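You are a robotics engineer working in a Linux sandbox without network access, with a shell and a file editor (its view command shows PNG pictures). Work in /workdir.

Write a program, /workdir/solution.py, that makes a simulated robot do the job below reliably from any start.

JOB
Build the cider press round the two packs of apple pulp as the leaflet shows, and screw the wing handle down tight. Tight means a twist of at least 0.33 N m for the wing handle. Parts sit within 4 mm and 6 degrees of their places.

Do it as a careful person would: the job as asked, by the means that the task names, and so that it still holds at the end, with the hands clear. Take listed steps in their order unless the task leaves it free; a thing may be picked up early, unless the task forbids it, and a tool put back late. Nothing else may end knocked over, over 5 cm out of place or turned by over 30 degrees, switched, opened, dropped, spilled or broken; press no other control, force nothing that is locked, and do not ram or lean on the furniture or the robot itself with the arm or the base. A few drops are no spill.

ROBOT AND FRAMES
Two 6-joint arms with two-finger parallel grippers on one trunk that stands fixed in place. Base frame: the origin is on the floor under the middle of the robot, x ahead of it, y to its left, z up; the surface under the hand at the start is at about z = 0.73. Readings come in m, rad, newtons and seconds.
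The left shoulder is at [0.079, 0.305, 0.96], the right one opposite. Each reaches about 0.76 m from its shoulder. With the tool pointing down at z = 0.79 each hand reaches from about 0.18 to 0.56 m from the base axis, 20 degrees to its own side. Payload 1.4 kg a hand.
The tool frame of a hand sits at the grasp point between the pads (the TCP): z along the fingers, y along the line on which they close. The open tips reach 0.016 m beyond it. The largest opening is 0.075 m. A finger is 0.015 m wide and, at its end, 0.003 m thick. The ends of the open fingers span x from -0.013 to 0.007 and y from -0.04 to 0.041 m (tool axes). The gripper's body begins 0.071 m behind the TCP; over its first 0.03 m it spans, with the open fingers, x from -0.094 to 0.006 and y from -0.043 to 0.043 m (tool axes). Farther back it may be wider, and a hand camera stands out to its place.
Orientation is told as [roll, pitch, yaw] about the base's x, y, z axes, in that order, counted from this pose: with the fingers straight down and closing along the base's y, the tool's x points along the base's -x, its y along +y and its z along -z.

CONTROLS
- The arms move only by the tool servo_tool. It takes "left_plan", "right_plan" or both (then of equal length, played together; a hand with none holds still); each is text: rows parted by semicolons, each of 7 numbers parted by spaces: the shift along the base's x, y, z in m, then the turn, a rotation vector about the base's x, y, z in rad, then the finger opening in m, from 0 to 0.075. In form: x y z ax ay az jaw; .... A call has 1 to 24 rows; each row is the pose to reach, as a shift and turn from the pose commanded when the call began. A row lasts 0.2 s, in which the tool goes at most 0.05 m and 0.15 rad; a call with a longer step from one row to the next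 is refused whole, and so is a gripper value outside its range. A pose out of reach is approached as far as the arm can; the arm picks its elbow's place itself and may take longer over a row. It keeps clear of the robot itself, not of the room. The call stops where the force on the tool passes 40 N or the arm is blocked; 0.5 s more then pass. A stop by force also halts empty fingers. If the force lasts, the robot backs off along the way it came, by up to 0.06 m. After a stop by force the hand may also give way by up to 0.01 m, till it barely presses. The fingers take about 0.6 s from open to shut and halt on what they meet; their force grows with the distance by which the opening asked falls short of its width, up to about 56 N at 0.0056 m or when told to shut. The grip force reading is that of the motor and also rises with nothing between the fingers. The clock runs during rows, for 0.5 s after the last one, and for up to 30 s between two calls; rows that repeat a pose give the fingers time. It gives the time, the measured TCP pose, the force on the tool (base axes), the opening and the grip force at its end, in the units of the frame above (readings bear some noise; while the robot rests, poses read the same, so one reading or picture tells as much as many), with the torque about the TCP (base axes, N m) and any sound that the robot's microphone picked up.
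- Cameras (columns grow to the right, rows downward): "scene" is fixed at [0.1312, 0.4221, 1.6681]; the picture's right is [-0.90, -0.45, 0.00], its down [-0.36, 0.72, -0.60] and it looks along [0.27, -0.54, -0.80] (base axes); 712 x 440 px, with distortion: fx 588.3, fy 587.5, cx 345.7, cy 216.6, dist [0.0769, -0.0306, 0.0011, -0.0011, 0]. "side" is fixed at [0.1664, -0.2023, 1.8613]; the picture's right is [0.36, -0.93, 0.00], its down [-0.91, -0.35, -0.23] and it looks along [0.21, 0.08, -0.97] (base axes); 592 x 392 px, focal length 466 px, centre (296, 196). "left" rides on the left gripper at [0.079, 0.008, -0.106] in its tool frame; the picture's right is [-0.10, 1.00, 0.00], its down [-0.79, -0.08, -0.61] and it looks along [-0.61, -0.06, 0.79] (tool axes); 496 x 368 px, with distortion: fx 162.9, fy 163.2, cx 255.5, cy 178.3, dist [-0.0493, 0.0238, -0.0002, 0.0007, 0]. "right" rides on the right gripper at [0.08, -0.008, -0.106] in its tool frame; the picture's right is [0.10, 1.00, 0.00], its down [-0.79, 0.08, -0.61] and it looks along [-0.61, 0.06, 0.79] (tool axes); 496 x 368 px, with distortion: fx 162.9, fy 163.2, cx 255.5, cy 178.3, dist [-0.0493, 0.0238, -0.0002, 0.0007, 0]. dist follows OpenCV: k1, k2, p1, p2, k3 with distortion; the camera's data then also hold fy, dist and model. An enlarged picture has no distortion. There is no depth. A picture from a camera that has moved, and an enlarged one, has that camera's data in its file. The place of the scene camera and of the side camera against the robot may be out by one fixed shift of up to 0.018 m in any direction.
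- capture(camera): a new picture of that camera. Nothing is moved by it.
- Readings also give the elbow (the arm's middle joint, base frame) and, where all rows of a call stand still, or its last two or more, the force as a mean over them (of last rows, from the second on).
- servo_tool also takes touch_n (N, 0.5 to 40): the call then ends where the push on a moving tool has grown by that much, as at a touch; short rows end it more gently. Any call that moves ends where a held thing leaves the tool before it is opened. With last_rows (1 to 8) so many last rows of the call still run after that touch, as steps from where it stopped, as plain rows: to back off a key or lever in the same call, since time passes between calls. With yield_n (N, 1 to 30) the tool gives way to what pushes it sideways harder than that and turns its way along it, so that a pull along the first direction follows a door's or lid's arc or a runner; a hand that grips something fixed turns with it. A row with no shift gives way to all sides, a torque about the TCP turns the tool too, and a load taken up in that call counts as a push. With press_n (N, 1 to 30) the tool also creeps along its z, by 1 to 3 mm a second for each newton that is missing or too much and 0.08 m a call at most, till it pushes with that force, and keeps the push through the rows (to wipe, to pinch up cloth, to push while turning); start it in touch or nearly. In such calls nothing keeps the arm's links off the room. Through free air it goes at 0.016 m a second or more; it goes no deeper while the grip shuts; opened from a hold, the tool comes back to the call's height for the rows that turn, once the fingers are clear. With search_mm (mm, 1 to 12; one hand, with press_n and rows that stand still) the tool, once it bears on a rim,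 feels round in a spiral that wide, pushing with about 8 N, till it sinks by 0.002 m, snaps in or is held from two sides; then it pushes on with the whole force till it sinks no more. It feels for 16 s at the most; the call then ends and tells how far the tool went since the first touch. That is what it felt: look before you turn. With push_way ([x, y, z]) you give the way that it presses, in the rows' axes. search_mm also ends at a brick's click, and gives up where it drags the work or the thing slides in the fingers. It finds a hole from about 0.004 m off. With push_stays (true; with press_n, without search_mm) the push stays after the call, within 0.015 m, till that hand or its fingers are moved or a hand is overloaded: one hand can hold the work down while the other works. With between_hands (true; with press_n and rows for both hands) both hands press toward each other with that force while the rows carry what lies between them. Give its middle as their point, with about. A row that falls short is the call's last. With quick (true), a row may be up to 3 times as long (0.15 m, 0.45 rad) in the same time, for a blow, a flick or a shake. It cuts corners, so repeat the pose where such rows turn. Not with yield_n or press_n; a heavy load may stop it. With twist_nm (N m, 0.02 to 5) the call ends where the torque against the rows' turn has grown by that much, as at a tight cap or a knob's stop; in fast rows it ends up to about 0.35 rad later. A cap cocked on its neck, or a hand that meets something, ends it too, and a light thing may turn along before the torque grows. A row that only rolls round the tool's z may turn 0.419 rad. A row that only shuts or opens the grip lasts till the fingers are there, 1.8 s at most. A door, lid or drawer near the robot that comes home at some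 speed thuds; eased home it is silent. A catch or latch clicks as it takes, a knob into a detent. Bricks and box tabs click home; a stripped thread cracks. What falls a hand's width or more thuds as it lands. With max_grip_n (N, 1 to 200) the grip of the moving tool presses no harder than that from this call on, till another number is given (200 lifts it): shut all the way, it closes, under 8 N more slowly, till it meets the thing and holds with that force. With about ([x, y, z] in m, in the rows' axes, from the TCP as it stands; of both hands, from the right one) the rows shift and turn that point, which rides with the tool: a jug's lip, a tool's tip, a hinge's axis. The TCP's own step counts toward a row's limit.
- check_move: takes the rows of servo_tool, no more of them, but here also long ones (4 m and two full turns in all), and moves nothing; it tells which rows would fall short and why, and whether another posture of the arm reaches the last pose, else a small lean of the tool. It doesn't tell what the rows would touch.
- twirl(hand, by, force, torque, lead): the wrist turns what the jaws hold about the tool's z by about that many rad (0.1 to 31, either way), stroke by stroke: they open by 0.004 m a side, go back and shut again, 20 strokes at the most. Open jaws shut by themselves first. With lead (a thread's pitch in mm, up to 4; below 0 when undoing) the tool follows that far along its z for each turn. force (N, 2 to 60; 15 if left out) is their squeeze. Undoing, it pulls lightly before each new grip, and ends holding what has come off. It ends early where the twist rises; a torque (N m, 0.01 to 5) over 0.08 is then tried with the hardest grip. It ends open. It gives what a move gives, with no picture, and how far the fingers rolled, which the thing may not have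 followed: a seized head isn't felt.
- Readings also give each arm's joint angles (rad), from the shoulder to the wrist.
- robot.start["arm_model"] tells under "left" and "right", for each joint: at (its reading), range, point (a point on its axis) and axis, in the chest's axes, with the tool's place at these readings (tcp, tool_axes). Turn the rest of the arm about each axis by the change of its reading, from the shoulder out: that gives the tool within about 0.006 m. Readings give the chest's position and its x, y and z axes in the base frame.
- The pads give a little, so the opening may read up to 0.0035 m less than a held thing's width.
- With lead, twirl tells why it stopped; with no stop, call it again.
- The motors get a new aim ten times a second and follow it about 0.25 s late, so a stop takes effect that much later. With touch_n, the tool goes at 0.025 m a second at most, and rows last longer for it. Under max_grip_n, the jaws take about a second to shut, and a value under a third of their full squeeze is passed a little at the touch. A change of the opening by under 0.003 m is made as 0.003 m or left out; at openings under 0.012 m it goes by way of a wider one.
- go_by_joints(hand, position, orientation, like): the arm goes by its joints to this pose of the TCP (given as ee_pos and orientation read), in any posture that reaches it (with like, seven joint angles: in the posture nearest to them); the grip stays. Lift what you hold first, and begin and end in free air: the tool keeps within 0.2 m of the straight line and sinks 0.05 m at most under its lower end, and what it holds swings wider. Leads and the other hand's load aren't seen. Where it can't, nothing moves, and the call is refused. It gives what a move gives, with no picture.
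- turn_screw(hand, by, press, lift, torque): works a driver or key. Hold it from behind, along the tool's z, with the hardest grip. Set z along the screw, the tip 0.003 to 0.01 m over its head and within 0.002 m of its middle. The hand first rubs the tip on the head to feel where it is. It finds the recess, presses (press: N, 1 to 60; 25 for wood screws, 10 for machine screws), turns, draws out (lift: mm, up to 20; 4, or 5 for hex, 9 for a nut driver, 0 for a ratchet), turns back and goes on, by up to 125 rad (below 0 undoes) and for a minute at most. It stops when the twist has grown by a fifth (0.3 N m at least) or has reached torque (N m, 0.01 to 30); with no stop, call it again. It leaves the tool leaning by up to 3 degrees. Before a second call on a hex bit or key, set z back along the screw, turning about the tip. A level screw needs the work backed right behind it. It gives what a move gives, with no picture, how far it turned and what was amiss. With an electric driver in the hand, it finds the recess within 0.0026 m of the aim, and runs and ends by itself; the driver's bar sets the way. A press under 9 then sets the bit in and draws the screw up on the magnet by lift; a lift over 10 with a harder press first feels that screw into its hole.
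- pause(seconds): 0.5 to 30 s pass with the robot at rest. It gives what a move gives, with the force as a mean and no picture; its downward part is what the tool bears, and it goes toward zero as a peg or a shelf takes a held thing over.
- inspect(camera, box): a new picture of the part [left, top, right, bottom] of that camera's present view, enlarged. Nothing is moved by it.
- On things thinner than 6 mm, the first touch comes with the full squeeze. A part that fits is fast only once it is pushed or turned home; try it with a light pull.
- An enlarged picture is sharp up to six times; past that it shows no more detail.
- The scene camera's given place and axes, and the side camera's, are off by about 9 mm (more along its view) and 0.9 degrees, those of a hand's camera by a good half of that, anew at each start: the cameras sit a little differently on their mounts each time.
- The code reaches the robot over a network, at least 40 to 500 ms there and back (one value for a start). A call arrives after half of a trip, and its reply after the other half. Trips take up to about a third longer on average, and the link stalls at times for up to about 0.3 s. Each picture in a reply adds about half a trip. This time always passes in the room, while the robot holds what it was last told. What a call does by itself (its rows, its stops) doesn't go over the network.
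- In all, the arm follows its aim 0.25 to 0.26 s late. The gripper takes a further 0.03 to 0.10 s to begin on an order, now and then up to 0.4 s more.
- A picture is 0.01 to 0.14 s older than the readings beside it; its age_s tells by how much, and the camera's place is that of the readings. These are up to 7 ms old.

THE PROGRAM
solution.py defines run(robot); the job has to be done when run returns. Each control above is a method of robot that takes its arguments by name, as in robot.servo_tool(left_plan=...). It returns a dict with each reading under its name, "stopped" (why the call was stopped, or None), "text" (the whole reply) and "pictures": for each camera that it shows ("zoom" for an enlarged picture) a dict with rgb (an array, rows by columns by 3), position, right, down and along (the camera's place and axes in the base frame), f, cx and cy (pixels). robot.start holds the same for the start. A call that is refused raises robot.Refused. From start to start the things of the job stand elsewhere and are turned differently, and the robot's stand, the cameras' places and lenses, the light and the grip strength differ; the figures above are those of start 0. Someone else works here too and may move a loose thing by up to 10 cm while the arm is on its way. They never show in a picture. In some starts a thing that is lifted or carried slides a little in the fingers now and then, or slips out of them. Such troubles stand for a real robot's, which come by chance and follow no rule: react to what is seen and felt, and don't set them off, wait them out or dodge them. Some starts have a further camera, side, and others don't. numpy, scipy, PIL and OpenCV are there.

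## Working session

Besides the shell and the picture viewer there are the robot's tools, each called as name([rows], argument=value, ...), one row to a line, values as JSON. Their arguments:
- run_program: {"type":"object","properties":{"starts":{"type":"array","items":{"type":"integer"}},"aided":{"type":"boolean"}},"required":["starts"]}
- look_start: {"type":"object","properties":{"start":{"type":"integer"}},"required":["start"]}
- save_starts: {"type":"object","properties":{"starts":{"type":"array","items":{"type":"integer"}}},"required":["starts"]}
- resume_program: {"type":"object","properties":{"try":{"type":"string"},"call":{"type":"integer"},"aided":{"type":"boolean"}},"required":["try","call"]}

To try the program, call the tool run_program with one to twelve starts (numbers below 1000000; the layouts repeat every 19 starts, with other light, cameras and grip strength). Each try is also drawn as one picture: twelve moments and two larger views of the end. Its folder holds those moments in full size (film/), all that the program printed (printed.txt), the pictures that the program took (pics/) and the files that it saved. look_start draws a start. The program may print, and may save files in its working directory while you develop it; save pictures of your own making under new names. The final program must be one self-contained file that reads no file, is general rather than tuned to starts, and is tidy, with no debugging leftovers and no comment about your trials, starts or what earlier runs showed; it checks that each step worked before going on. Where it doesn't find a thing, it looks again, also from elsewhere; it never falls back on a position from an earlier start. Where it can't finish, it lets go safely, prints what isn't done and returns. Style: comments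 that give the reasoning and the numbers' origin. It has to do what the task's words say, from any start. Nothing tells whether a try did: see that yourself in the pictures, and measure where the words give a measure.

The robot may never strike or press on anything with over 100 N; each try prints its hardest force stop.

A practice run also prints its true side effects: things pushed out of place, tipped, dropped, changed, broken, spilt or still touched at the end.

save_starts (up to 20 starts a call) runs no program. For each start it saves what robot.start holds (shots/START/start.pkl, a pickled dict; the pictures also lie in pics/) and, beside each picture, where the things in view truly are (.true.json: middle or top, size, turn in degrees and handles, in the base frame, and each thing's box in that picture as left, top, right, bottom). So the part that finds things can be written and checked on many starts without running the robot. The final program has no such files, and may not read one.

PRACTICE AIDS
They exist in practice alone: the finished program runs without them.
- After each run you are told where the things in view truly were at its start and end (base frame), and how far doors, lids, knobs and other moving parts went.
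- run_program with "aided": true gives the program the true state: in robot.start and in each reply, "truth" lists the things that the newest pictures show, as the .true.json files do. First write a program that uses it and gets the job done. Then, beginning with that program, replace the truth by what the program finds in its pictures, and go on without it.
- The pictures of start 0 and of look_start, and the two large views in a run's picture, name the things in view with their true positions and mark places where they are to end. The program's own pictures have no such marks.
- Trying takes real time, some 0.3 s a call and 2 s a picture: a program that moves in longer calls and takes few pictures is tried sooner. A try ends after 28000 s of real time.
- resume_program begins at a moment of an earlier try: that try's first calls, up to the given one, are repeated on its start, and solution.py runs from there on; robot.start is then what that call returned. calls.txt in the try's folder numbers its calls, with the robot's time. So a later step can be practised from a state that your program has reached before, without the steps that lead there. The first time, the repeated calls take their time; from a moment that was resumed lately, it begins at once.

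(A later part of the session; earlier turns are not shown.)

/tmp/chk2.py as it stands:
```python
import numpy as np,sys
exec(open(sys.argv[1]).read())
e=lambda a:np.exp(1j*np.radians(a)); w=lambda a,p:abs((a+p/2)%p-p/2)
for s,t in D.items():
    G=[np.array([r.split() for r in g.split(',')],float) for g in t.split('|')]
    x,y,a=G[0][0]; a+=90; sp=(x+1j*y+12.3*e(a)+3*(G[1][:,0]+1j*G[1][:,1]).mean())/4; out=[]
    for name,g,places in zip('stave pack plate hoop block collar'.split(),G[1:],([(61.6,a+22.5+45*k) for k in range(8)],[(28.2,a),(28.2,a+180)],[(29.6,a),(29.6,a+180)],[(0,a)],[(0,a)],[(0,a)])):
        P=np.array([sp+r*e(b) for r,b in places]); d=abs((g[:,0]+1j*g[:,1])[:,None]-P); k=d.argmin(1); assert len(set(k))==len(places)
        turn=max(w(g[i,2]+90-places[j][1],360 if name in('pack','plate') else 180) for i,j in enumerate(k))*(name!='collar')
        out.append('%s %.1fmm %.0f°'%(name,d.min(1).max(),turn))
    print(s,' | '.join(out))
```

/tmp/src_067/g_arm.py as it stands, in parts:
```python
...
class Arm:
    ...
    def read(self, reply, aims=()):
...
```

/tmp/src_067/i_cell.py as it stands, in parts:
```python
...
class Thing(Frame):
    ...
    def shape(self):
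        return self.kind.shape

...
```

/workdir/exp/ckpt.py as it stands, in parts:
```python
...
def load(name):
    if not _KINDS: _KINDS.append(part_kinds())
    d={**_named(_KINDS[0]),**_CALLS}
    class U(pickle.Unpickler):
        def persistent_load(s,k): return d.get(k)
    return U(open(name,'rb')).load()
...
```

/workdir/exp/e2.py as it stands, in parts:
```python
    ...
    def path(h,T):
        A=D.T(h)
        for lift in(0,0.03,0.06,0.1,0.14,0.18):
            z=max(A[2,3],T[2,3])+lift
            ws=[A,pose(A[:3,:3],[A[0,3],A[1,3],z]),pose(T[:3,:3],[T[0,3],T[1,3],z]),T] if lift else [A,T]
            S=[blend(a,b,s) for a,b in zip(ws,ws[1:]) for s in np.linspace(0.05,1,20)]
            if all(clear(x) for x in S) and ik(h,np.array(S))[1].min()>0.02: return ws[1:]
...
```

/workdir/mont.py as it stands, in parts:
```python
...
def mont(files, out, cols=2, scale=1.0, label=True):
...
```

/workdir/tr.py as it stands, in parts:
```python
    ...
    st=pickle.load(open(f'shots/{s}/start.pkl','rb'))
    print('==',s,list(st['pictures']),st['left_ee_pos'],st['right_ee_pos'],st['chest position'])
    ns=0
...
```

run_program(starts=[108,115,116,117,118,119,120,121,122,123,124], aided=false)

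```text
start 108: the program ran to its end; ended at 1224 s after 785 calls; force stops 0; side effects: none; picture: runs/067_start108/film.png
truly, at the start (base frame, m): press pan middle [0.502, 0.196, 0.838], turned -92.0 degrees; oak stave middle [0.63, 0.54, 0.796], turned -89.0 degrees; oak stave middle [0.631, 0.45, 0.796], turned -89.0 degrees; oak stave middle [0.575, 0.539, 0.796], turned -89.0 degrees; oak stave middle [0.576, 0.449, 0.796], turned -89.0 degrees; oak stave middle [0.52, 0.538, 0.796], turned -89.0 degrees; oak stave middle [0.521, 0.448, 0.796], turned -89.0 degrees; oak stave middle [0.465, 0.537, 0.796], turned -89.0 degrees; oak stave middle [0.466, 0.447, 0.796], turned -89.0 degrees; pack of apple pulp middle [0.392, 0.55, 0.786], turned 93.0 degrees; half round plate middle [0.468, -0.033, 0.757], turned -89.0 degrees; pack of apple pulp middle [0.406, 0.435, 0.786], turned -89.0 degrees; half round plate middle [0.442, -0.201, 0.757], turned 162.0 degrees; basket hoop middle [0.582, -0.058, 0.759], turned -89.0 degrees; bridge block middle [0.6, -0.171, 0.751], turned -89.0 degrees; thrust collar middle [0.388, -0.113, 0.746], turned -164.0 degrees
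truly, at the end (base frame, m): press pan middle [0.502, 0.196, 0.838], turned -92.0 degrees; oak stave middle [0.459, 0.221, 0.817], turned -115.0 degrees; oak stave middle [0.572, 0.217, 0.817], turned 110.0 degrees; oak stave middle [0.457, 0.175, 0.817], turned 110.0 degrees; oak stave middle [0.489, 0.14, 0.817], turned -25.0 degrees; oak stave middle [0.535, 0.138, 0.817], turned -160.0 degrees; oak stave middle [0.57, 0.169, 0.817], turned -115.0 degrees; oak stave middle [0.493, 0.253, 0.817], turned -160.0 degrees; oak stave middle [0.54, 0.252, 0.817], turned -25.0 degrees; pack of apple pulp middle [0.487, 0.197, 0.807], turned 87.0 degrees; half round plate middle [0.544, 0.194, 0.872], turned -93.0 degrees; pack of apple pulp middle [0.543, 0.195, 0.807], turned -93.0 degrees; half round plate middle [0.486, 0.197, 0.872], turned 87.0 degrees; basket hoop middle [0.513, 0.196, 0.881], turned -92.0 degrees; bridge block middle [0.516, 0.195, 0.903], turned -94.0 degrees; thrust collar middle [0.515, 0.195, 0.922], turned -49.0 degrees
The press is built and the wing handle is tight.

start 115: the program ran to its end; ended at 1575 s after 800 calls; force stops 0; side effects: none; picture: runs/067_start115/film.png
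truly, at the start (base frame, m): press pan middle [0.422, -0.007, 0.838], turned -80.0 degrees; oak stave middle [0.565, 0.328, 0.796], turned -91.0 degrees; oak stave middle [0.564, 0.238, 0.796], turned -91.0 degrees; oak stave middle [0.51, 0.328, 0.796], turned -91.0 degrees; oak stave middle [0.509, 0.238, 0.796], turned -91.0 degrees; oak stave middle [0.455, 0.329, 0.796], turned -91.0 degrees; oak stave middle [0.454, 0.239, 0.796], turned -91.0 degrees; oak stave middle [0.4, 0.329, 0.796], turned -91.0 degrees; oak stave middle [0.399, 0.239, 0.796], turned -91.0 degrees; pack of apple pulp middle [0.327, 0.394, 0.786], turned 158.0 degrees; half round plate middle [0.398, -0.256, 0.757], turned -87.0 degrees; pack of apple pulp middle [0.324, 0.204, 0.786], turned 127.0 degrees; half round plate middle [0.405, -0.368, 0.757], turned -87.0 degrees; basket hoop middle [0.513, -0.275, 0.759], turned -87.0 degrees; bridge block middle [0.537, -0.387, 0.751], turned -87.0 degrees; thrust collar middle [0.297, -0.377, 0.745], turned -26.0 degrees
truly, at the end (base frame, m): press pan middle [0.422, -0.007, 0.838], turned -80.0 degrees; oak stave middle [0.383, -0.038, 0.817], turned -57.0 degrees; oak stave middle [0.374, 0.009, 0.817], turned -102.0 degrees; oak stave middle [0.401, 0.047, 0.817], turned -147.0 degrees; oak stave middle [0.421, -0.064, 0.817], turned -12.0 degrees; oak stave middle [0.495, -0.018, 0.817], turned 78.0 degrees; oak stave middle [0.468, -0.056, 0.817], turned -147.0 degrees; oak stave middle [0.486, 0.029, 0.817], turned 123.0 degrees; oak stave middle [0.448, 0.055, 0.817], turned 168.0 degrees; pack of apple pulp middle [0.407, -0.009, 0.807], turned 100.0 degrees; half round plate middle [0.464, 0.001, 0.872], turned -80.0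 degrees; pack of apple pulp middle [0.463, -0.001, 0.807], turned -80.0 degrees; half round plate middle [0.407, -0.01, 0.872], turned 99.0 degrees; basket hoop middle [0.434, -0.005, 0.881], turned -80.0 degrees; bridge block middle [0.435, -0.005, 0.903], turned -81.0 degrees; thrust collar middle [0.435, -0.005, 0.922], turned -89.0 degrees
The press is built and the wing handle is tight.

start 116: the program ran to its end; ended at 1190 s after 787 calls; force stops 0; side effects: none; picture: runs/067_start116/film.png
truly, at the start (base frame, m): press pan middle [0.496, -0.132, 0.838], turned -95.0 degrees; oak stave middle [0.617, 0.254, 0.796], turned -86.0 degrees; oak stave middle [0.624, 0.164, 0.796], turned -86.0 degrees; oak stave middle [0.562, 0.25, 0.796], turned -86.0 degrees; oak stave middle [0.569, 0.16, 0.796], turned -86.0 degrees; oak stave middle [0.507, 0.245, 0.796], turned -86.0 degrees; oak stave middle [0.514, 0.156, 0.796], turned -86.0 degrees; oak stave middle [0.453, 0.241, 0.796], turned -86.0 degrees; oak stave middle [0.459, 0.152, 0.796], turned -86.0 degrees; pack of apple pulp middle [0.403, 0.276, 0.786], turned 105.0 degrees; half round plate middle [0.456, -0.339, 0.757], turned -93.0 degrees; pack of apple pulp middle [0.406, 0.107, 0.786], turned -60.0 degrees; half round plate middle [0.45, -0.451, 0.757], turned -93.0 degrees; basket hoop middle [0.568, -0.372, 0.759], turned -93.0 degrees; bridge block middle [0.579, -0.486, 0.751], turned -93.0 degrees; thrust collar middle [0.377, -0.466, 0.746], turned -93.0 degrees
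truly, at the end (base frame, m): press pan middle [0.496, -0.132, 0.838], turned -95.0 degrees; oak stave middle [0.45, -0.151, 0.817], turned -72.0 degrees; oak stave middle [0.563, -0.16, 0.817], turned -117.0 degrees; oak stave middle [0.453, -0.104, 0.817], turned -117.0 degrees; oak stave middle [0.536, -0.078, 0.817], turned -27.0 degrees; oak stave middle [0.48, -0.187, 0.817], turned -28.0 degrees; oak stave middle [0.527, -0.191, 0.817], turned -162.0 degrees; oak stave middle [0.489, -0.074, 0.817], turned -162.0 degrees; oak stave middle [0.567, -0.114, 0.817], turned -72.0 degrees; pack of apple pulp middle [0.48, -0.13, 0.807], turned 85.0 degrees; half round plate middle [0.537, -0.135, 0.872], turned -95.0 degrees; pack of apple pulp middle [0.535, -0.136, 0.807], turned -93.0 degrees; half round plate middle [0.48, -0.13, 0.872], turned 84.0 degrees; basket hoop middle [0.509, -0.133, 0.881], turned -95.0 degrees; bridge block middle [0.509, -0.134, 0.903], turned -96.0 degrees; thrust collar middle [0.509, -0.133, 0.922], turned -145.0 degrees
The press is built and the wing handle is tight.

start 117: the program ran to its end; ended at 1360 s after 735 calls; force stops 0; side effects: none; picture: runs/067_start117/film.png
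truly, at the start (base frame, m): press pan middle [0.466, 0.043, 0.838], turned -83.0 degrees; oak stave middle [0.563, 0.388, 0.796], turned -91.0 degrees; oak stave middle [0.561, 0.298, 0.796], turned -91.0 degrees; oak stave middle [0.508, 0.389, 0.796], turned -91.0 degrees; oak stave middle [0.506, 0.299, 0.796], turned -91.0 degrees; oak stave middle [0.453, 0.39, 0.796], turned -91.0 degrees; oak stave middle [0.451, 0.3, 0.796], turned -91.0 degrees; oak stave middle [0.398, 0.391, 0.796], turned -91.0 degrees; oak stave middle [0.396, 0.301, 0.796], turned -91.0 degrees; pack of apple pulp middle [0.331, 0.447, 0.786], turned -71.0 degrees; half round plate middle [0.404, -0.194, 0.757], turned -90.0 degrees; pack of apple pulp middle [0.308, 0.303, 0.786], turned 163.0 degrees; half round plate middle [0.408, -0.366, 0.757], turned -114.0 degrees; basket hoop middle [0.536, -0.205, 0.759], turned 2.0 degrees; bridge block middle [0.535, -0.333, 0.751], turned -90.0 degrees; thrust collar middle [0.288, -0.327, 0.743], turned 80.0 degrees
truly, at the end (base frame, m): press pan middle [0.466, 0.043, 0.838], turned -83.0 degrees; oak stave middle [0.425, 0.014, 0.817], turned 119.0 degrees; oak stave middle [0.538, 0.028, 0.817], turned -106.0 degrees; oak stave middle [0.532, 0.074, 0.817], turned 119.0 degrees; oak stave middle [0.496, 0.103, 0.817], turned 164.0 degrees; oak stave middle [0.448, 0.098, 0.817], turned -151.0 degrees; oak stave middle [0.462, -0.015, 0.817], turned -16.0 degrees; oak stave middle [0.42, 0.061, 0.817], turned -106.0 degrees; oak stave middle [0.509, -0.009, 0.817], turned -150.0 degrees; pack of apple pulp middle [0.507, 0.048, 0.807], turned -87.0 degrees; half round plate middle [0.507, 0.049, 0.872], turned -84.0 degrees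; pack of apple pulp middle [0.451, 0.04, 0.807], turned 97.0 degrees; half round plate middle [0.45, 0.041, 0.872], turned 96.0 degrees; basket hoop middle [0.479, 0.044, 0.881], turned 96.0 degrees; bridge block middle [0.478, 0.043, 0.903], turned -85.0 degrees; thrust collar middle [0.479, 0.044, 0.922], turned -128.0 degrees
The press is built and the wing handle is tight.

start 118: the program ran to its end; ended at 1954 s after 1141 calls; force stops 0; side effects: none; picture: runs/067_start118/film.png
truly, at the start (base frame, m): press pan middle [0.524, 0.025, 0.838], turned -83.0 degrees; oak stave middle [0.621, 0.383, 0.796], turned -87.0 degrees; oak stave middle [0.625, 0.293, 0.796], turned -87.0 degrees; oak stave middle [0.566, 0.381, 0.796], turned -87.0 degrees; oak stave middle [0.57, 0.291, 0.796], turned -87.0 degrees; oak stave middle [0.511, 0.378, 0.796], turned -87.0 degrees; oak stave middle [0.515, 0.288, 0.796], turned -87.0 degrees; oak stave middle [0.456, 0.376, 0.796], turned -87.0 degrees; oak stave middle [0.46, 0.286, 0.796], turned -87.0 degrees; pack of apple pulp middle [0.38, 0.398, 0.786], turned -140.0 degrees; half round plate middle [0.45, -0.197, 0.757], turned -90.0 degrees; pack of apple pulp middle [0.297, 0.293, 0.75], turned -117.0 degrees; half round plate middle [0.449, -0.309, 0.757], turned -90.0 degrees; basket hoop middle [0.563, -0.223, 0.759], turned -90.0 degrees; bridge block middle [0.58, -0.336, 0.751], turned -90.0 degrees; thrust collar middle [0.34, -0.343, 0.745], turned -164.0 degrees
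truly, at the end (base frame, m): press pan middle [0.524, 0.025, 0.838], turned -83.0 degrees; oak stave middle [0.596, 0.009, 0.817], turned -105.0 degrees; oak stave middle [0.478, 0.042, 0.817], turned -106.0 degrees; oak stave middle [0.483, -0.004, 0.817], turned -61.0 degrees; oak stave middle [0.567, -0.027, 0.817], turned -150.0 degrees; oak stave middle [0.59, 0.056, 0.817], turned 120.0 degrees; oak stave middle [0.52, -0.033, 0.817], turned -15.0 degrees; oak stave middle [0.506, 0.08, 0.817], turned -151.0 degrees; oak stave middle [0.553, 0.085, 0.817], turned -16.0 degrees; pack of apple pulp middle [0.564, 0.028, 0.807], turned -83.0 degrees; half round plate middle [0.567, 0.029, 0.872], turned -83.0 degrees; pack of apple pulp middle [0.511, 0.022, 0.807], turned 97.0 degrees; half round plate middle [0.509, 0.021, 0.872], turned 96.0 degrees; basket hoop middle [0.536, 0.025, 0.881], turned -83.0 degrees; bridge block middle [0.538, 0.025, 0.903], turned -84.0 degrees; thrust collar middle [0.537, 0.025, 0.922], turned 96.0 degrees
The press is built and the wing handle is tight.

start 119: the program ran to its end; ended at 1208 s after 739 calls; force stops 0; side effects: none; picture: runs/067_start119/film.png
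truly, at the start (base frame, m): press pan middle [0.461, -0.006, 0.838], turned -102.0 degrees; oak stave middle [0.617, 0.333, 0.796], turned -95.0 degrees; oak stave middle [0.609, 0.243, 0.796], turned -95.0 degrees; oak stave middle [0.562, 0.338, 0.796], turned -95.0 degrees; oak stave middle [0.555, 0.248, 0.796], turned -95.0 degrees; oak stave middle [0.507, 0.342, 0.796], turned -95.0 degrees; oak stave middle [0.5, 0.252, 0.796], turned -95.0 degrees; oak stave middle [0.452, 0.347, 0.796], turned -95.0 degrees; oak stave middle [0.445, 0.257, 0.796], turned -95.0 degrees; pack of apple pulp middle [0.386, 0.372, 0.786], turned -4.0 degrees; half round plate middle [0.442, -0.241, 0.757], turned -90.0 degrees; pack of apple pulp middle [0.363, 0.231, 0.786], turned 140.0 degrees; half round plate middle [0.442, -0.353, 0.757], turned -90.0 degrees; basket hoop middle [0.556, -0.267, 0.759], turned -90.0 degrees; bridge block middle [0.573, -0.38, 0.751], turned -90.0 degrees; thrust collar middle [0.371, -0.371, 0.746], turned -90.0 degrees
truly, at the end (base frame, m): press pan middle [0.462, -0.006, 0.838], turned -102.0 degrees; oak stave middle [0.423, 0.026, 0.817], turned -124.0 degrees; oak stave middle [0.414, -0.02, 0.817], turned -79.0 degrees; oak stave middle [0.439, -0.059, 0.817], turned 146.0 degrees; oak stave middle [0.525, -0.042, 0.817], turned -124.0 degrees; oak stave middle [0.462, 0.052, 0.817], turned 11.0 degrees; oak stave middle [0.508, 0.043, 0.817], turned -34.0 degrees; oak stave middle [0.534, 0.004, 0.817], turned 101.0 degrees; oak stave middle [0.486, -0.068, 0.817], turned -169.0 degrees; pack of apple pulp middle [0.447, -0.002, 0.807], turned 78.0 degrees; half round plate middle [0.502, -0.014, 0.872], turned -102.0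 degrees; pack of apple pulp middle [0.502, -0.014, 0.807], turned -102.0 degrees; half round plate middle [0.446, -0.002, 0.872], turned 78.0 degrees; basket hoop middle [0.473, -0.008, 0.881], turned -101.0 degrees; bridge block middle [0.474, -0.009, 0.903], turned -103.0 degrees; thrust collar middle [0.474, -0.009, 0.922], turned -169.0 degrees
The press is built and the wing handle is tight.

start 120: the program ran to its end; ended at 1466 s after 787 calls; force stops 0; side effects: none; picture: runs/067_start120/film.png
truly, at the start (base frame, m): press pan middle [0.535, 0.204, 0.838], turned -91.0 degrees; oak stave middle [0.612, 0.536, 0.796], turned -88.0 degrees; oak stave middle [0.615, 0.446, 0.796], turned -88.0 degrees; oak stave middle [0.557, 0.534, 0.796], turned -88.0 degrees; oak stave middle [0.56, 0.444, 0.796], turned -88.0 degrees; oak stave middle [0.502, 0.532, 0.796], turned -88.0 degrees; oak stave middle [0.505, 0.442, 0.796], turned -88.0 degrees; oak stave middle [0.447, 0.53, 0.796], turned -88.0 degrees; oak stave middle [0.45, 0.44, 0.796], turned -88.0 degrees; pack of apple pulp middle [0.385, 0.539, 0.786], turned -88.0 degrees; half round plate middle [0.449, -0.051, 0.757], turned -90.0 degrees; pack of apple pulp middle [0.369, 0.384, 0.786], turned -123.0 degrees; half round plate middle [0.449, -0.163, 0.757], turned -90.0 degrees; basket hoop middle [0.563, -0.077, 0.759], turned -90.0 degrees; bridge block middle [0.58, -0.19, 0.751], turned -90.0 degrees; thrust collar middle [0.353, -0.116, 0.746], turned -153.0 degrees
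truly, at the end (base frame, m): press pan middle [0.535, 0.204, 0.838], turned -91.0 degrees; oak stave middle [0.491, 0.228, 0.817], turned -114.0 degrees; oak stave middle [0.49, 0.181, 0.817], turned -69.0 degrees; oak stave middle [0.523, 0.147, 0.817], turned 156.0 degrees; oak stave middle [0.604, 0.178, 0.817], turned -114.0 degrees; oak stave middle [0.572, 0.26, 0.817], turned 157.0 degrees; oak stave middle [0.605, 0.226, 0.817], turned 111.0 degrees; oak stave middle [0.57, 0.146, 0.817], turned -159.0 degrees; oak stave middle [0.525, 0.261, 0.817], turned -159.0 degrees; pack of apple pulp middle [0.519, 0.206, 0.807], turned 89.0 degrees; half round plate middle [0.577, 0.203, 0.872], turned -92.0 degrees; pack of apple pulp middle [0.576, 0.203, 0.807], turned -91.0 degrees; half round plate middle [0.519, 0.204, 0.872], turned 88.0 degrees; basket hoop middle [0.547, 0.204, 0.881], turned -91.0 degrees; bridge block middle [0.547, 0.203, 0.903], turned -94.0 degrees; thrust collar middle [0.547, 0.203, 0.922], turned -22.0 degrees
The press is built and the wing handle is tight.

start 121: the program ran to its end; ended at 1270 s after 803 calls; force stops 0; side effects: none; picture: runs/067_start121/film.png
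truly, at the start (base frame, m): press pan middle [0.461, 0.147, 0.838], turned -83.0 degrees; oak stave middle [0.577, 0.465, 0.796], turned -93.0 degrees; oak stave middle [0.572, 0.375, 0.796], turned -93.0 degrees; oak stave middle [0.522, 0.468, 0.796], turned -93.0 degrees; oak stave middle [0.517, 0.378, 0.796], turned -93.0 degrees; oak stave middle [0.467, 0.471, 0.796], turned -93.0 degrees; oak stave middle [0.462, 0.381, 0.796], turned -93.0 degrees; oak stave middle [0.412, 0.473, 0.796], turned -93.0 degrees; oak stave middle [0.407, 0.384, 0.796], turned -93.0 degrees; pack of apple pulp middle [0.352, 0.488, 0.786], turned -93.0 degrees; half round plate middle [0.406, -0.072, 0.757], turned -85.0 degrees; pack of apple pulp middle [0.269, 0.338, 0.751], turned 152.0 degrees; half round plate middle [0.416, -0.183, 0.757], turned -85.0 degrees; basket hoop middle [0.522, -0.087, 0.759], turned -85.0 degrees; bridge block middle [0.549, -0.198, 0.751], turned -85.0 degrees; thrust collar middle [0.349, -0.184, 0.746], turned -47.0 degrees
truly, at the end (base frame, m): press pan middle [0.461, 0.147, 0.838], turned -83.0 degrees; oak stave middle [0.42, 0.118, 0.817], turned 119.0 degrees; oak stave middle [0.414, 0.165, 0.817], turned -106.0 degrees; oak stave middle [0.443, 0.202, 0.817], turned -151.0 degrees; oak stave middle [0.49, 0.207, 0.817], turned 164.0 degrees; oak stave middle [0.503, 0.094, 0.817], turned -151.0 degrees; oak stave middle [0.532, 0.131, 0.817], turned -106.0 degrees; oak stave middle [0.527, 0.178, 0.817], turned 119.0 degrees; oak stave middle [0.456, 0.089, 0.817], turned 164.0 degrees; pack of apple pulp middle [0.501, 0.151, 0.807], turned -84.0 degrees; half round plate middle [0.503, 0.151, 0.872], turned -84.0 degrees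; pack of apple pulp middle [0.447, 0.143, 0.807], turned 96.0 degrees; half round plate middle [0.446, 0.144, 0.872], turned 96.0 degrees; basket hoop middle [0.472, 0.148, 0.881], turned -83.0 degrees; bridge block middle [0.474, 0.147, 0.903], turned -85.0 degrees; thrust collar middle [0.474, 0.147, 0.922], turned 76.0 degrees
The press is built and the wing handle is tight.

start 122: the program ran to its end; ended at 1179 s after 718 calls; force stops 0; side effects: none; picture: runs/067_start122/film.png
truly, at the start (base frame, m): press pan middle [0.503, -0.206, 0.838], turned -82.0 degrees; oak stave middle [0.612, 0.119, 0.796], turned -91.0 degrees; oak stave middle [0.611, 0.029, 0.796], turned -91.0 degrees; oak stave middle [0.557, 0.12, 0.796], turned -91.0 degrees; oak stave middle [0.556, 0.03, 0.796], turned -91.0 degrees; oak stave middle [0.502, 0.121, 0.796], turned -91.0 degrees; oak stave middle [0.501, 0.031, 0.796], turned -91.0 degrees; oak stave middle [0.447, 0.122, 0.796], turned -91.0 degrees; oak stave middle [0.446, 0.032, 0.796], turned -91.0 degrees; pack of apple pulp middle [0.377, 0.07, 0.786], turned 108.0 degrees; half round plate middle [0.441, -0.436, 0.757], turned -81.0 degrees; pack of apple pulp middle [0.385, -0.037, 0.786], turned -173.0 degrees; half round plate middle [0.459, -0.546, 0.757], turned -81.0 degrees; basket hoop middle [0.558, -0.443, 0.759], turned -81.0 degrees; bridge block middle [0.592, -0.552, 0.751], turned -81.0 degrees; thrust collar middle [0.386, -0.601, 0.746], turned 65.0 degrees
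truly, at the end (base frame, m): press pan middle [0.503, -0.206, 0.838], turned -82.0 degrees; oak stave middle [0.575, -0.219, 0.817], turned -104.0 degrees; oak stave middle [0.462, -0.236, 0.817], turned -59.0 degrees; oak stave middle [0.53, -0.145, 0.817], turned -14.0 degrees; oak stave middle [0.484, -0.152, 0.817], turned -149.0 degrees; oak stave middle [0.501, -0.264, 0.817], turned 166.0 degrees; oak stave middle [0.568, -0.173, 0.817], turned -59.0 degrees; oak stave middle [0.456, -0.19, 0.817], turned -104.0 degrees; oak stave middle [0.547, -0.257, 0.817], turned -149.0 degrees; pack of apple pulp middle [0.488, -0.209, 0.807], turned 99.0 degrees; half round plate middle [0.543, -0.199, 0.872], turned -81.0 degrees; pack of apple pulp middle [0.543, -0.203, 0.807], turned -83.0 degrees; half round plate middle [0.488, -0.209, 0.872], turned 98.0 degrees; basket hoop middle [0.515, -0.204, 0.881], turned -81.0 degrees; bridge block middle [0.517, -0.205, 0.903], turned -83.0 degrees; thrust collar middle [0.515, -0.205, 0.922], turned 163.0 degrees
The press is built and the wing handle is tight.

start 123: the program ran to its end; ended at 1431 s after 760 calls; force stops 0; side effects: none; picture: runs/067_start123/film.png
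truly, at the start (base frame, m): press pan middle [0.506, 0.109, 0.838], turned -93.0 degrees; oak stave middle [0.614, 0.438, 0.796], turned -87.0 degrees; oak stave middle [0.618, 0.348, 0.796], turned -87.0 degrees; oak stave middle [0.559, 0.435, 0.796], turned -87.0 degrees; oak stave middle [0.563, 0.345, 0.796], turned -87.0 degrees; oak stave middle [0.504, 0.433, 0.796], turned -87.0 degrees; oak stave middle [0.508, 0.343, 0.796], turned -87.0 degrees; oak stave middle [0.449, 0.43, 0.796], turned -87.0 degrees; oak stave middle [0.453, 0.34, 0.796], turned -87.0 degrees; pack of apple pulp middle [0.351, 0.485, 0.786], turned -126.0 degrees; half round plate middle [0.451, -0.128, 0.757], turned -89.0 degrees; pack of apple pulp middle [0.393, 0.326, 0.786], turned -87.0 degrees; half round plate middle [0.413, -0.287, 0.757], turned -97.0 degrees; basket hoop middle [0.565, -0.152, 0.759], turned -89.0 degrees; bridge block middle [0.584, -0.265, 0.751], turned -89.0 degrees; thrust collar middle [0.339, -0.273, 0.743], turned -9.0 degrees
truly, at the end (base frame, m): press pan middle [0.506, 0.11, 0.838], turned -93.0 degrees; oak stave middle [0.46, 0.089, 0.817], turned -71.0 degrees; oak stave middle [0.463, 0.136, 0.817], turned -116.0 degrees; oak stave middle [0.576, 0.129, 0.817], turned 109.0 degrees; oak stave middle [0.498, 0.167, 0.817], turned -161.0 degrees; oak stave middle [0.538, 0.051, 0.817], turned -161.0 degrees; oak stave middle [0.573, 0.082, 0.817], turned -116.0 degrees; oak stave middle [0.545, 0.165, 0.817], turned 154.0 degrees; oak stave middle [0.491, 0.054, 0.817], turned -26.0 degrees; pack of apple pulp middle [0.49, 0.109, 0.807], turned 87.0 degrees; half round plate middle [0.547, 0.108, 0.872], turned -93.0 degrees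; pack of apple pulp middle [0.546, 0.107, 0.807], turned -94.0 degrees; half round plate middle [0.489, 0.111, 0.872], turned 86.0 degrees; basket hoop middle [0.518, 0.11, 0.881], turned -93.0 degrees; bridge block middle [0.519, 0.108, 0.903], turned -95.0 degrees; thrust collar middle [0.518, 0.108, 0.922], turned 42.0 degrees
The press is built and the wing handle is tight.

start 124: the program ran to its end; ended at 1381 s after 829 calls; force stops 0; side effects: none; picture: runs/067_start124/film.png
truly, at the start (base frame, m): press pan middle [0.534, -0.251, 0.838], turned -89.0 degrees; oak stave middle [0.624, 0.149, 0.796], turned -89.0 degrees; oak stave middle [0.625, 0.059, 0.796], turned -89.0 degrees; oak stave middle [0.569, 0.149, 0.796], turned -89.0 degrees; oak stave middle [0.57, 0.059, 0.796], turned -89.0 degrees; oak stave middle [0.514, 0.148, 0.796], turned -89.0 degrees; oak stave middle [0.515, 0.058, 0.796], turned -89.0 degrees; oak stave middle [0.459, 0.148, 0.796], turned -89.0 degrees; oak stave middle [0.46, 0.058, 0.796], turned -89.0 degrees; pack of apple pulp middle [0.386, 0.176, 0.786], turned 121.0 degrees; half round plate middle [0.435, -0.444, 0.757], turned -88.0 degrees; pack of apple pulp middle [0.392, -0.022, 0.785], turned 57.0 degrees; half round plate middle [0.426, -0.597, 0.757], turned -91.0 degrees; basket hoop middle [0.55, -0.465, 0.759], turned -88.0 degrees; bridge block middle [0.572, -0.578, 0.751], turned -88.0 degrees; thrust collar middle [0.342, -0.579, 0.746], turned 110.0 degrees
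truly, at the end (base frame, m): press pan middle [0.534, -0.251, 0.838], turned -89.0 degrees; oak stave middle [0.489, -0.228, 0.817], turned -111.0 degrees; oak stave middle [0.569, -0.193, 0.817], turned 158.0 degrees; oak stave middle [0.49, -0.275, 0.817], turned -66.0 degrees; oak stave middle [0.572, -0.307, 0.817], turned -156.0 degrees; oak stave middle [0.604, -0.272, 0.817], turned -111.0 degrees; oak stave middle [0.525, -0.308, 0.817], turned 159.0 degrees; oak stave middle [0.522, -0.194, 0.817], turned -156.0 degrees; oak stave middle [0.603, -0.225, 0.817], turned -66.0 degrees; pack of apple pulp middle [0.519, -0.25, 0.807], turned 95.0 degrees; half round plate middle [0.577, -0.25, 0.872], turned -89.0 degrees; pack of apple pulp middle [0.576, -0.248, 0.807], turned -88.0 degrees; half round plate middle [0.519, -0.25, 0.872], turned 91.0 degrees; basket hoop middle [0.545, -0.251, 0.881], turned -89.0 degrees; bridge block middle [0.548, -0.25, 0.903], turned -89.0 degrees; thrust collar middle [0.548, -0.25, 0.922], turned 163.0 degrees
The press is built and the wing handle is tight.
```

```bash
cd /workdir; cat > /tmp/D067.py <<'EOF'
D={
108:"502 196 -92|459 221 -115,572 217 110,457 175 110,489 140 -25,535 138 -160,570 169 -115,493 253 -160,540 252 -25|487 197 87,543 195 -93|544 194 -93,486 197 87|513 196 -92|516 195 -94|515 195 0",
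115:"422 -7 -80|383 -38 -57,374 9 -102,401 47 -147,421 -64 -12,495 -18 78,468 -56 -147,486 29 123,448 55 168|407 -9 100,463 -1 -80|464 1 -80,407 -10 99|434 -5 -80|435 -5 -81|435 -5 0",
116:"496 -132 -95|450 -151 -72,563 -160 -117,453 -104 -117,536 -78 -27,480 -187 -28,527 -191 -162,489 -74 -162,567 -114 -72|480 -130 85,535 -136 -93|537 -135 -95,480 -130 84|509 -133 -95|509 -134 -96|509 -133 0",
117:"466 43 -83|425 14 119,538 28 -106,532 74 119,496 103 164,448 98 -151,462 -15 -16,420 61 -106,509 -9 -150|507 48 -87,451 40 97|507 49 -84,450 41 96|479 44 96|478 43 -85|479 44 0",
118:"524 25 -83|596 9 -105,478 42 -106,483 -4 -61,567 -27 -150,590 56 120,520 -33 -15,506 80 -151,553 85 -16|564 28 -83,511 22 97|567 29 -83,509 21 96|536 25 -83|538 25 -84|537 25 0",
119:"462 -6 -102|423 26 -124,414 -20 -79,439 -59 146,525 -42 -124,462 52 11,508 43 -34,534 4 101,486 -68 -169|447 -2 78,502 -14 -102|502 -14 -102,446 -2 78|473 -8 -101|474 -9 -103|474 -9 0",
120:"535 204 -91|491 228 -114,490 181 -69,523 147 156,604 178 -114,572 260 157,605 226 111,570 146 -159,525 261 -159|519 206 89,576 203 -91|577 203 -92,519 204 88|547 204 -91|547 203 -94|547 203 0",
121:"461 147 -83|420 118 119,414 165 -106,443 202 -151,490 207 164,503 94 -151,532 131 -106,527 178 119,456 89 164|501 151 -84,447 143 96|503 151 -84,446 144 96|472 148 -83|474 147 -85|474 147 0",
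122:"503 -206 -82|575 -219 -104,462 -236 -59,530 -145 -14,484 -152 -149,501 -264 166,568 -173 -59,456 -190 -104,547 -257 -149|488 -209 99,543 -203 -83|543 -199 -81,488 -209 98|515 -204 -81|517 -205 -83|515 -205 0",
123:"506 110 -93|460 89 -71,463 136 -116,576 129 109,498 167 -161,538 51 -161,573 82 -116,545 165 154,491 54 -26|490 109 87,546 107 -94|547 108 -93,489 111 86|518 110 -93|519 108 -95|518 108 0",
124:"534 -251 -89|489 -228 -111,569 -193 158,490 -275 -66,572 -307 -156,604 -272 -111,525 -308 159,522 -194 -156,603 -225 -66|519 -250 95,576 -248 -88|577 -250 -89,519 -250 91|545 -251 -89|548 -250 -89|548 -250 0"}
EOF
python3 /tmp/chk2.py /tmp/D067.py; md5sum solution.py; ls runs/067_start118; ls runs/067_start118/pics | tail -8; ls runs/067_start118/film; for d in runs/067_*; do echo $d $(awk '{$1="";$2="";$3="";print}' $d/calls.txt | sort | uniq -c | tr '\n' ';'); done; cat mont.py; cat src/n_wing.py | sed -n 95,162p
```

```text
108 stave 1.1mm 0° | pack 0.9mm 1° | plate 1.3mm 1° | hoop 1.4mm 0° | block 1.8mm 2° | collar 0.9mm 0°
115 stave 0.7mm 0° | pack 1.5mm 0° | plate 1.8mm 1° | hoop 0.6mm 0° | block 0.7mm 1° | collar 0.7mm 0°
116 stave 1.0mm 0° | pack 1.6mm 2° | plate 1.3mm 1° | hoop 1.0mm 0° | block 1.7mm 1° | collar 1.0mm 0°
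117 stave 1.1mm 0° | pack 1.0mm 4° | plate 1.5mm 1° | hoop 0.5mm 1° | block 1.4mm 2° | collar 0.5mm 0°
118 stave 1.0mm 0° | pack 2.6mm 0° | plate 2.4mm 1° | hoop 1.2mm 0° | block 1.9mm 1° | collar 1.2mm 0°
119 stave 1.1mm 0° | pack 0.7mm 0° | plate 1.0mm 0° | hoop 0.9mm 1° | block 0.9mm 1° | collar 0.9mm 0°
120 stave 0.9mm 0° | pack 2.0mm 0° | plate 1.1mm 1° | hoop 0.7mm 0° | block 0.7mm 3° | collar 0.7mm 0°
121 stave 0.8mm 0° | pack 2.5mm 1° | plate 2.3mm 1° | hoop 1.2mm 0° | block 1.4mm 2° | collar 1.4mm 0°
122 stave 1.1mm 0° | pack 2.5mm 1° | plate 2.1mm 1° | hoop 0.6mm 1° | block 1.8mm 1° | collar 0.6mm 0°
123 stave 0.9mm 0° | pack 1.7mm 1° | plate 0.7mm 1° | hoop 0.8mm 0° | block 1.5mm 2° | collar 1.2mm 0°
124 stave 1.0mm 0° | pack 2.2mm 4° | plate 2.2mm 0° | hoop 1.7mm 0° | block 1.4mm 0° | collar 1.4mm 0°
e7a91e64af06b719c5f09f7dd94952d4  solution.py
calls.txt
film
film.png
pics
printed.txt
solution.py
990_zoom.json
990_zoom.png
991_zoom.json
991_zoom.png
995_zoom.json
995_zoom.png
996_zoom.json
996_zoom.png
00_0s.png
01_36s.png
02_83s.png
03_167s.png
04_325s.png
05_450s.png
06_700s.png
07_959s.png
08_1183s.png
09_1384s.png
10_1706s.png
11_1954s.png
runs/067_start108 6 capture; 1 go_by_joints; 250 inspect; 528 servo_tool;
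runs/067_start115 6 capture; 246 inspect; 548 servo_tool;
runs/067_start116 6 capture; 244 inspect; 537 servo_tool;
runs/067_start117 6 capture; 238 inspect; 491 servo_tool;
runs/067_start118 6 capture; 2 go_by_joints; 354 inspect; 779 servo_tool;
runs/067_start119 6 capture; 228 inspect; 505 servo_tool;
runs/067_start120 6 capture; 248 inspect; 533 servo_tool;
runs/067_start121 6 capture; 246 inspect; 551 servo_tool;
runs/067_start122 6 capture; 230 inspect; 482 servo_tool;
runs/067_start123 6 capture; 233 inspect; 521 servo_tool;
runs/067_start124 6 capture; 2 go_by_joints; 271 inspect; 550 servo_tool;
import sys, cv2, numpy as np
def mont(files, out, cols=2, scale=1.0, label=True):
    ims=[cv2.imread(f) if isinstance(f,str) else f for f in files]
    ims=[cv2.resize(i,None,fx=scale,fy=scale,interpolation=cv2.INTER_CUBIC if scale>1 else cv2.INTER_AREA) if scale!=1 else i.copy() for i in ims]
    h=max(i.shape[0] for i in ims); w=max(i.shape[1] for i in ims)
    rows=(len(ims)+cols-1)//cols
    M=np.zeros((rows*h,cols*w,3),np.uint8)
    for k,i in enumerate(ims):
        if label and isinstance(files[k],str):
            p=files[k].split('/'); cv2.putText(i,(p[1]+' ' if len(p)>2 else '')+p[-1][:-4],(3,12),0,0.45,(0,255,255),1)
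        M[(k//cols)*h:(k//cols)*h+i.shape[0],(k%cols)*w:(k%cols)*w+i.shape[1]]=i
    cv2.imwrite(out,M)
if __name__=='__main__':
    mont(sys.argv[4:],sys.argv[1],int(sys.argv[2]),float(sys.argv[3]))
    def choose_push(self):
        """The arm and the tool's pose for pushing a wing, the place on the fingers that bears on it, and that wing's frame.

        The frame has x along the wing, so that the push goes along -y. The narrower the touch, the surer is
        its lever, and the nearer to the fingertips, the less it tends to ride up.
        """
        cell, choices = self.cell, []
        pts = np.vstack([finger.edges[finger.edges[:, 2] > -0.01, :3] for finger in FINGERS.values()])
        for arm, half, tilt, roll in itertools.product(cell.arms.values(), (90, 270), range(8, 60, 8), range(-90, 91, 15)):
            frame = pose(rz(yaw_of(self.wing.T) + half * DEG), self.wing.T[:3, 3])
            out = frame[:3, 3] - arm.foot[:3, 3]
            R = rz(math.atan2(out[1], out[0])) @ ry(-tilt * DEG) @ rz(roll * DEG) @ TOOL_DOWN
            # The fingertips go 13 mm below the top of the wing, which is 11 mm thick and has rounded edges.
            along, ahead, above = ((pts - 0.016 * UP) @ R.T @ frame[:3, :3]).T
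            lead = (above < 0.011) & (ahead < ahead[above < 0.011].min() + 0.002)
            point = pts[lead].mean(0)
            tool = pose(R, apply(frame, [self.LEVER, 0.0055, WING_H - 0.013 + above[lead].mean()]) - R @ point)
            q, reserve = arm.solve(shifted(tool, np.array([[0, 0.015, 0.03], [0, 0.015, 0], [0, -0.015, 0]]) @ frame[:3, :3].T))
            if (reserve.min() > 0.1 and arm.room(q, 0, cell.obstacles(skip=[self.wing]), 0.005).min() > 0.002
                    and arm.room(q[:2], 0, [(self.wing.shape, self.wing.T)], 0.005).min() > 0.003):
                cost = 100 * np.ptp(along[lead]) + 50 * abs(above[lead].mean() - 0.003) + 8 * max(0, 0.45 - reserve.min())
                choices.append((cost, arm, tool, point, frame))
        if not choices:
            raise Trouble("no arm can push the wing handle")
        return min(choices, key=lambda choice: choice[0])[1:]

    def tighten(self):
        """Push a wing ever harder, following it as it yields; returns whether it has stood the full force."""
        cell, wing = self.cell, self.wing
        arm, tool, point, frame = self.choose_push()
        before = shifted(tool, 0.015 * frame[:3, 1])
        self.worker.make_room(arm, arm.solve(shifted(before, [0 * UP, 0.03 * UP]))[0], apply(wing.T, wing.shape.corners))
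        self.worker.set_fingers(arm, 0)
        travel(cell, arm, shifted(before, 0.03 * UP))
        arm.settle(before, 0.002)
        arm.line(tool, 0.008)
        arm.trim, steer, tight, angle = np.zeros(6), np.zeros(3), False, 0.0
        touch = apply(inv(frame) @ tool, point)
        for force in range(2, self.FORCE + 4):
            now = frame @ pose(rz(-angle))
            # Pressing down as well keeps the fingers on the wing, and the pan on its feet.
            push = now[:3, :3] @ (force * np.array([0, -1, -0.3]) + steer)
            arm.move([arm.aim_for(shifted(tool, apply(now, touch) - apply(frame, touch)), push, point)], 0.012)
            astray, behind, above = apply(inv(now) @ arm.T, point) - touch
            # A seated handle yields a degree for each newton; 8 mm is twelve.
            if max(abs(astray), -behind, above) > 0.008:
                break
            angle -= behind / self.LEVER
            steer -= 120 * np.array([astray, 0, above])
            if tight := force >= self.FORCE and arm.force @ now[:3, 1] > self.FORCE - 4:
                break
        arm.move([arm.aim_for(arm.T)], 0.012)
        arm.line(shifted(arm.T, 0.008 * now[:3, 1]), 0.008)
        arm.line(shifted(arm.T, 0.04 * UP))
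        wing.local = screwed(wing.local, np.zeros(3), [angle])[0]
        return tight

    def screw_down(self):
        stopped = tight = False
        for _ in range(14):
            self.locate()
            if stopped and self.gap() < 0.0015:
                if tight:
                    return
                stopped = tight = self.tighten()
            else:
                stopped, tight = self.crank(min(self.gap() / PITCH + 0.6, 2.2) * 2 * math.pi), False
        raise Trouble("the wing handle won't come tight")
```

```bash
cd /workdir; python3 - <<'EOF'
import glob,json,cv2,numpy as np,os
from mont import mont
ims=[]
for d in sorted(glob.glob('runs/067_*')):
    fs=sorted(glob.glob(d+'/pics/*_zoom.png'),key=lambda f:int(os.path.basename(f).split('_')[0]))[-4:]
    n=int(open(d+'/calls.txt').read().strip().split('\n')[-1].split()[0])
    info=[(os.path.basename(f),np.round(json.load(open(f[:-4]+'.json'))['position'],2).tolist()) for f in fs]
    last=int(os.path.basename(fs[-1]).split('_')[0])
    fs=[f for f in fs if int(os.path.basename(f).split('_')[0])>last-4]
    f=min(fs,key=lambda f:json.load(open(f[:-4]+'.json'))['position'][2])
    print(d,n,f.split('/')[-1],json.load(open(f[:-4]+'.json'))['position'])
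    im=cv2.imread(f); im=cv2.resize(im,(400,int(400*im.shape[0]/im.shape[1])),interpolation=cv2.INTER_AREA); cv2.putText(im,d[-3:],(3,18),0,0.6,(0,255,255),2); ims.append(im)
mont(ims,'/tmp/m067.png',4)
EOF
```

```text
runs/067_start108 785 836_zoom.png [0.3625, 0.133, 1.078]
runs/067_start115 800 854_zoom.png [0.2898, -0.0966, 1.0311]
runs/067_start116 787 835_zoom.png [0.4276, -0.2813, 1.0698]
runs/067_start117 735 787_zoom.png [0.4698, 0.0955, 1.1005]
runs/067_start118 1141 1197_zoom.png [0.3778, -0.0574, 1.0349]
runs/067_start119 739 786_zoom.png [0.3093, -0.0611, 1.0482]
runs/067_start120 787 842_zoom.png [0.3974, 0.1339, 1.0676]
runs/067_start121 803 852_zoom.png [0.3201, 0.1088, 1.0737]
runs/067_start122 718 764_zoom.png [0.4218, -0.33, 1.0801]
runs/067_start123 760 814_zoom.png [0.3459, 0.0695, 1.0676]
runs/067_start124 829 875_zoom.png [0.4255, -0.3464, 1.0872]
```

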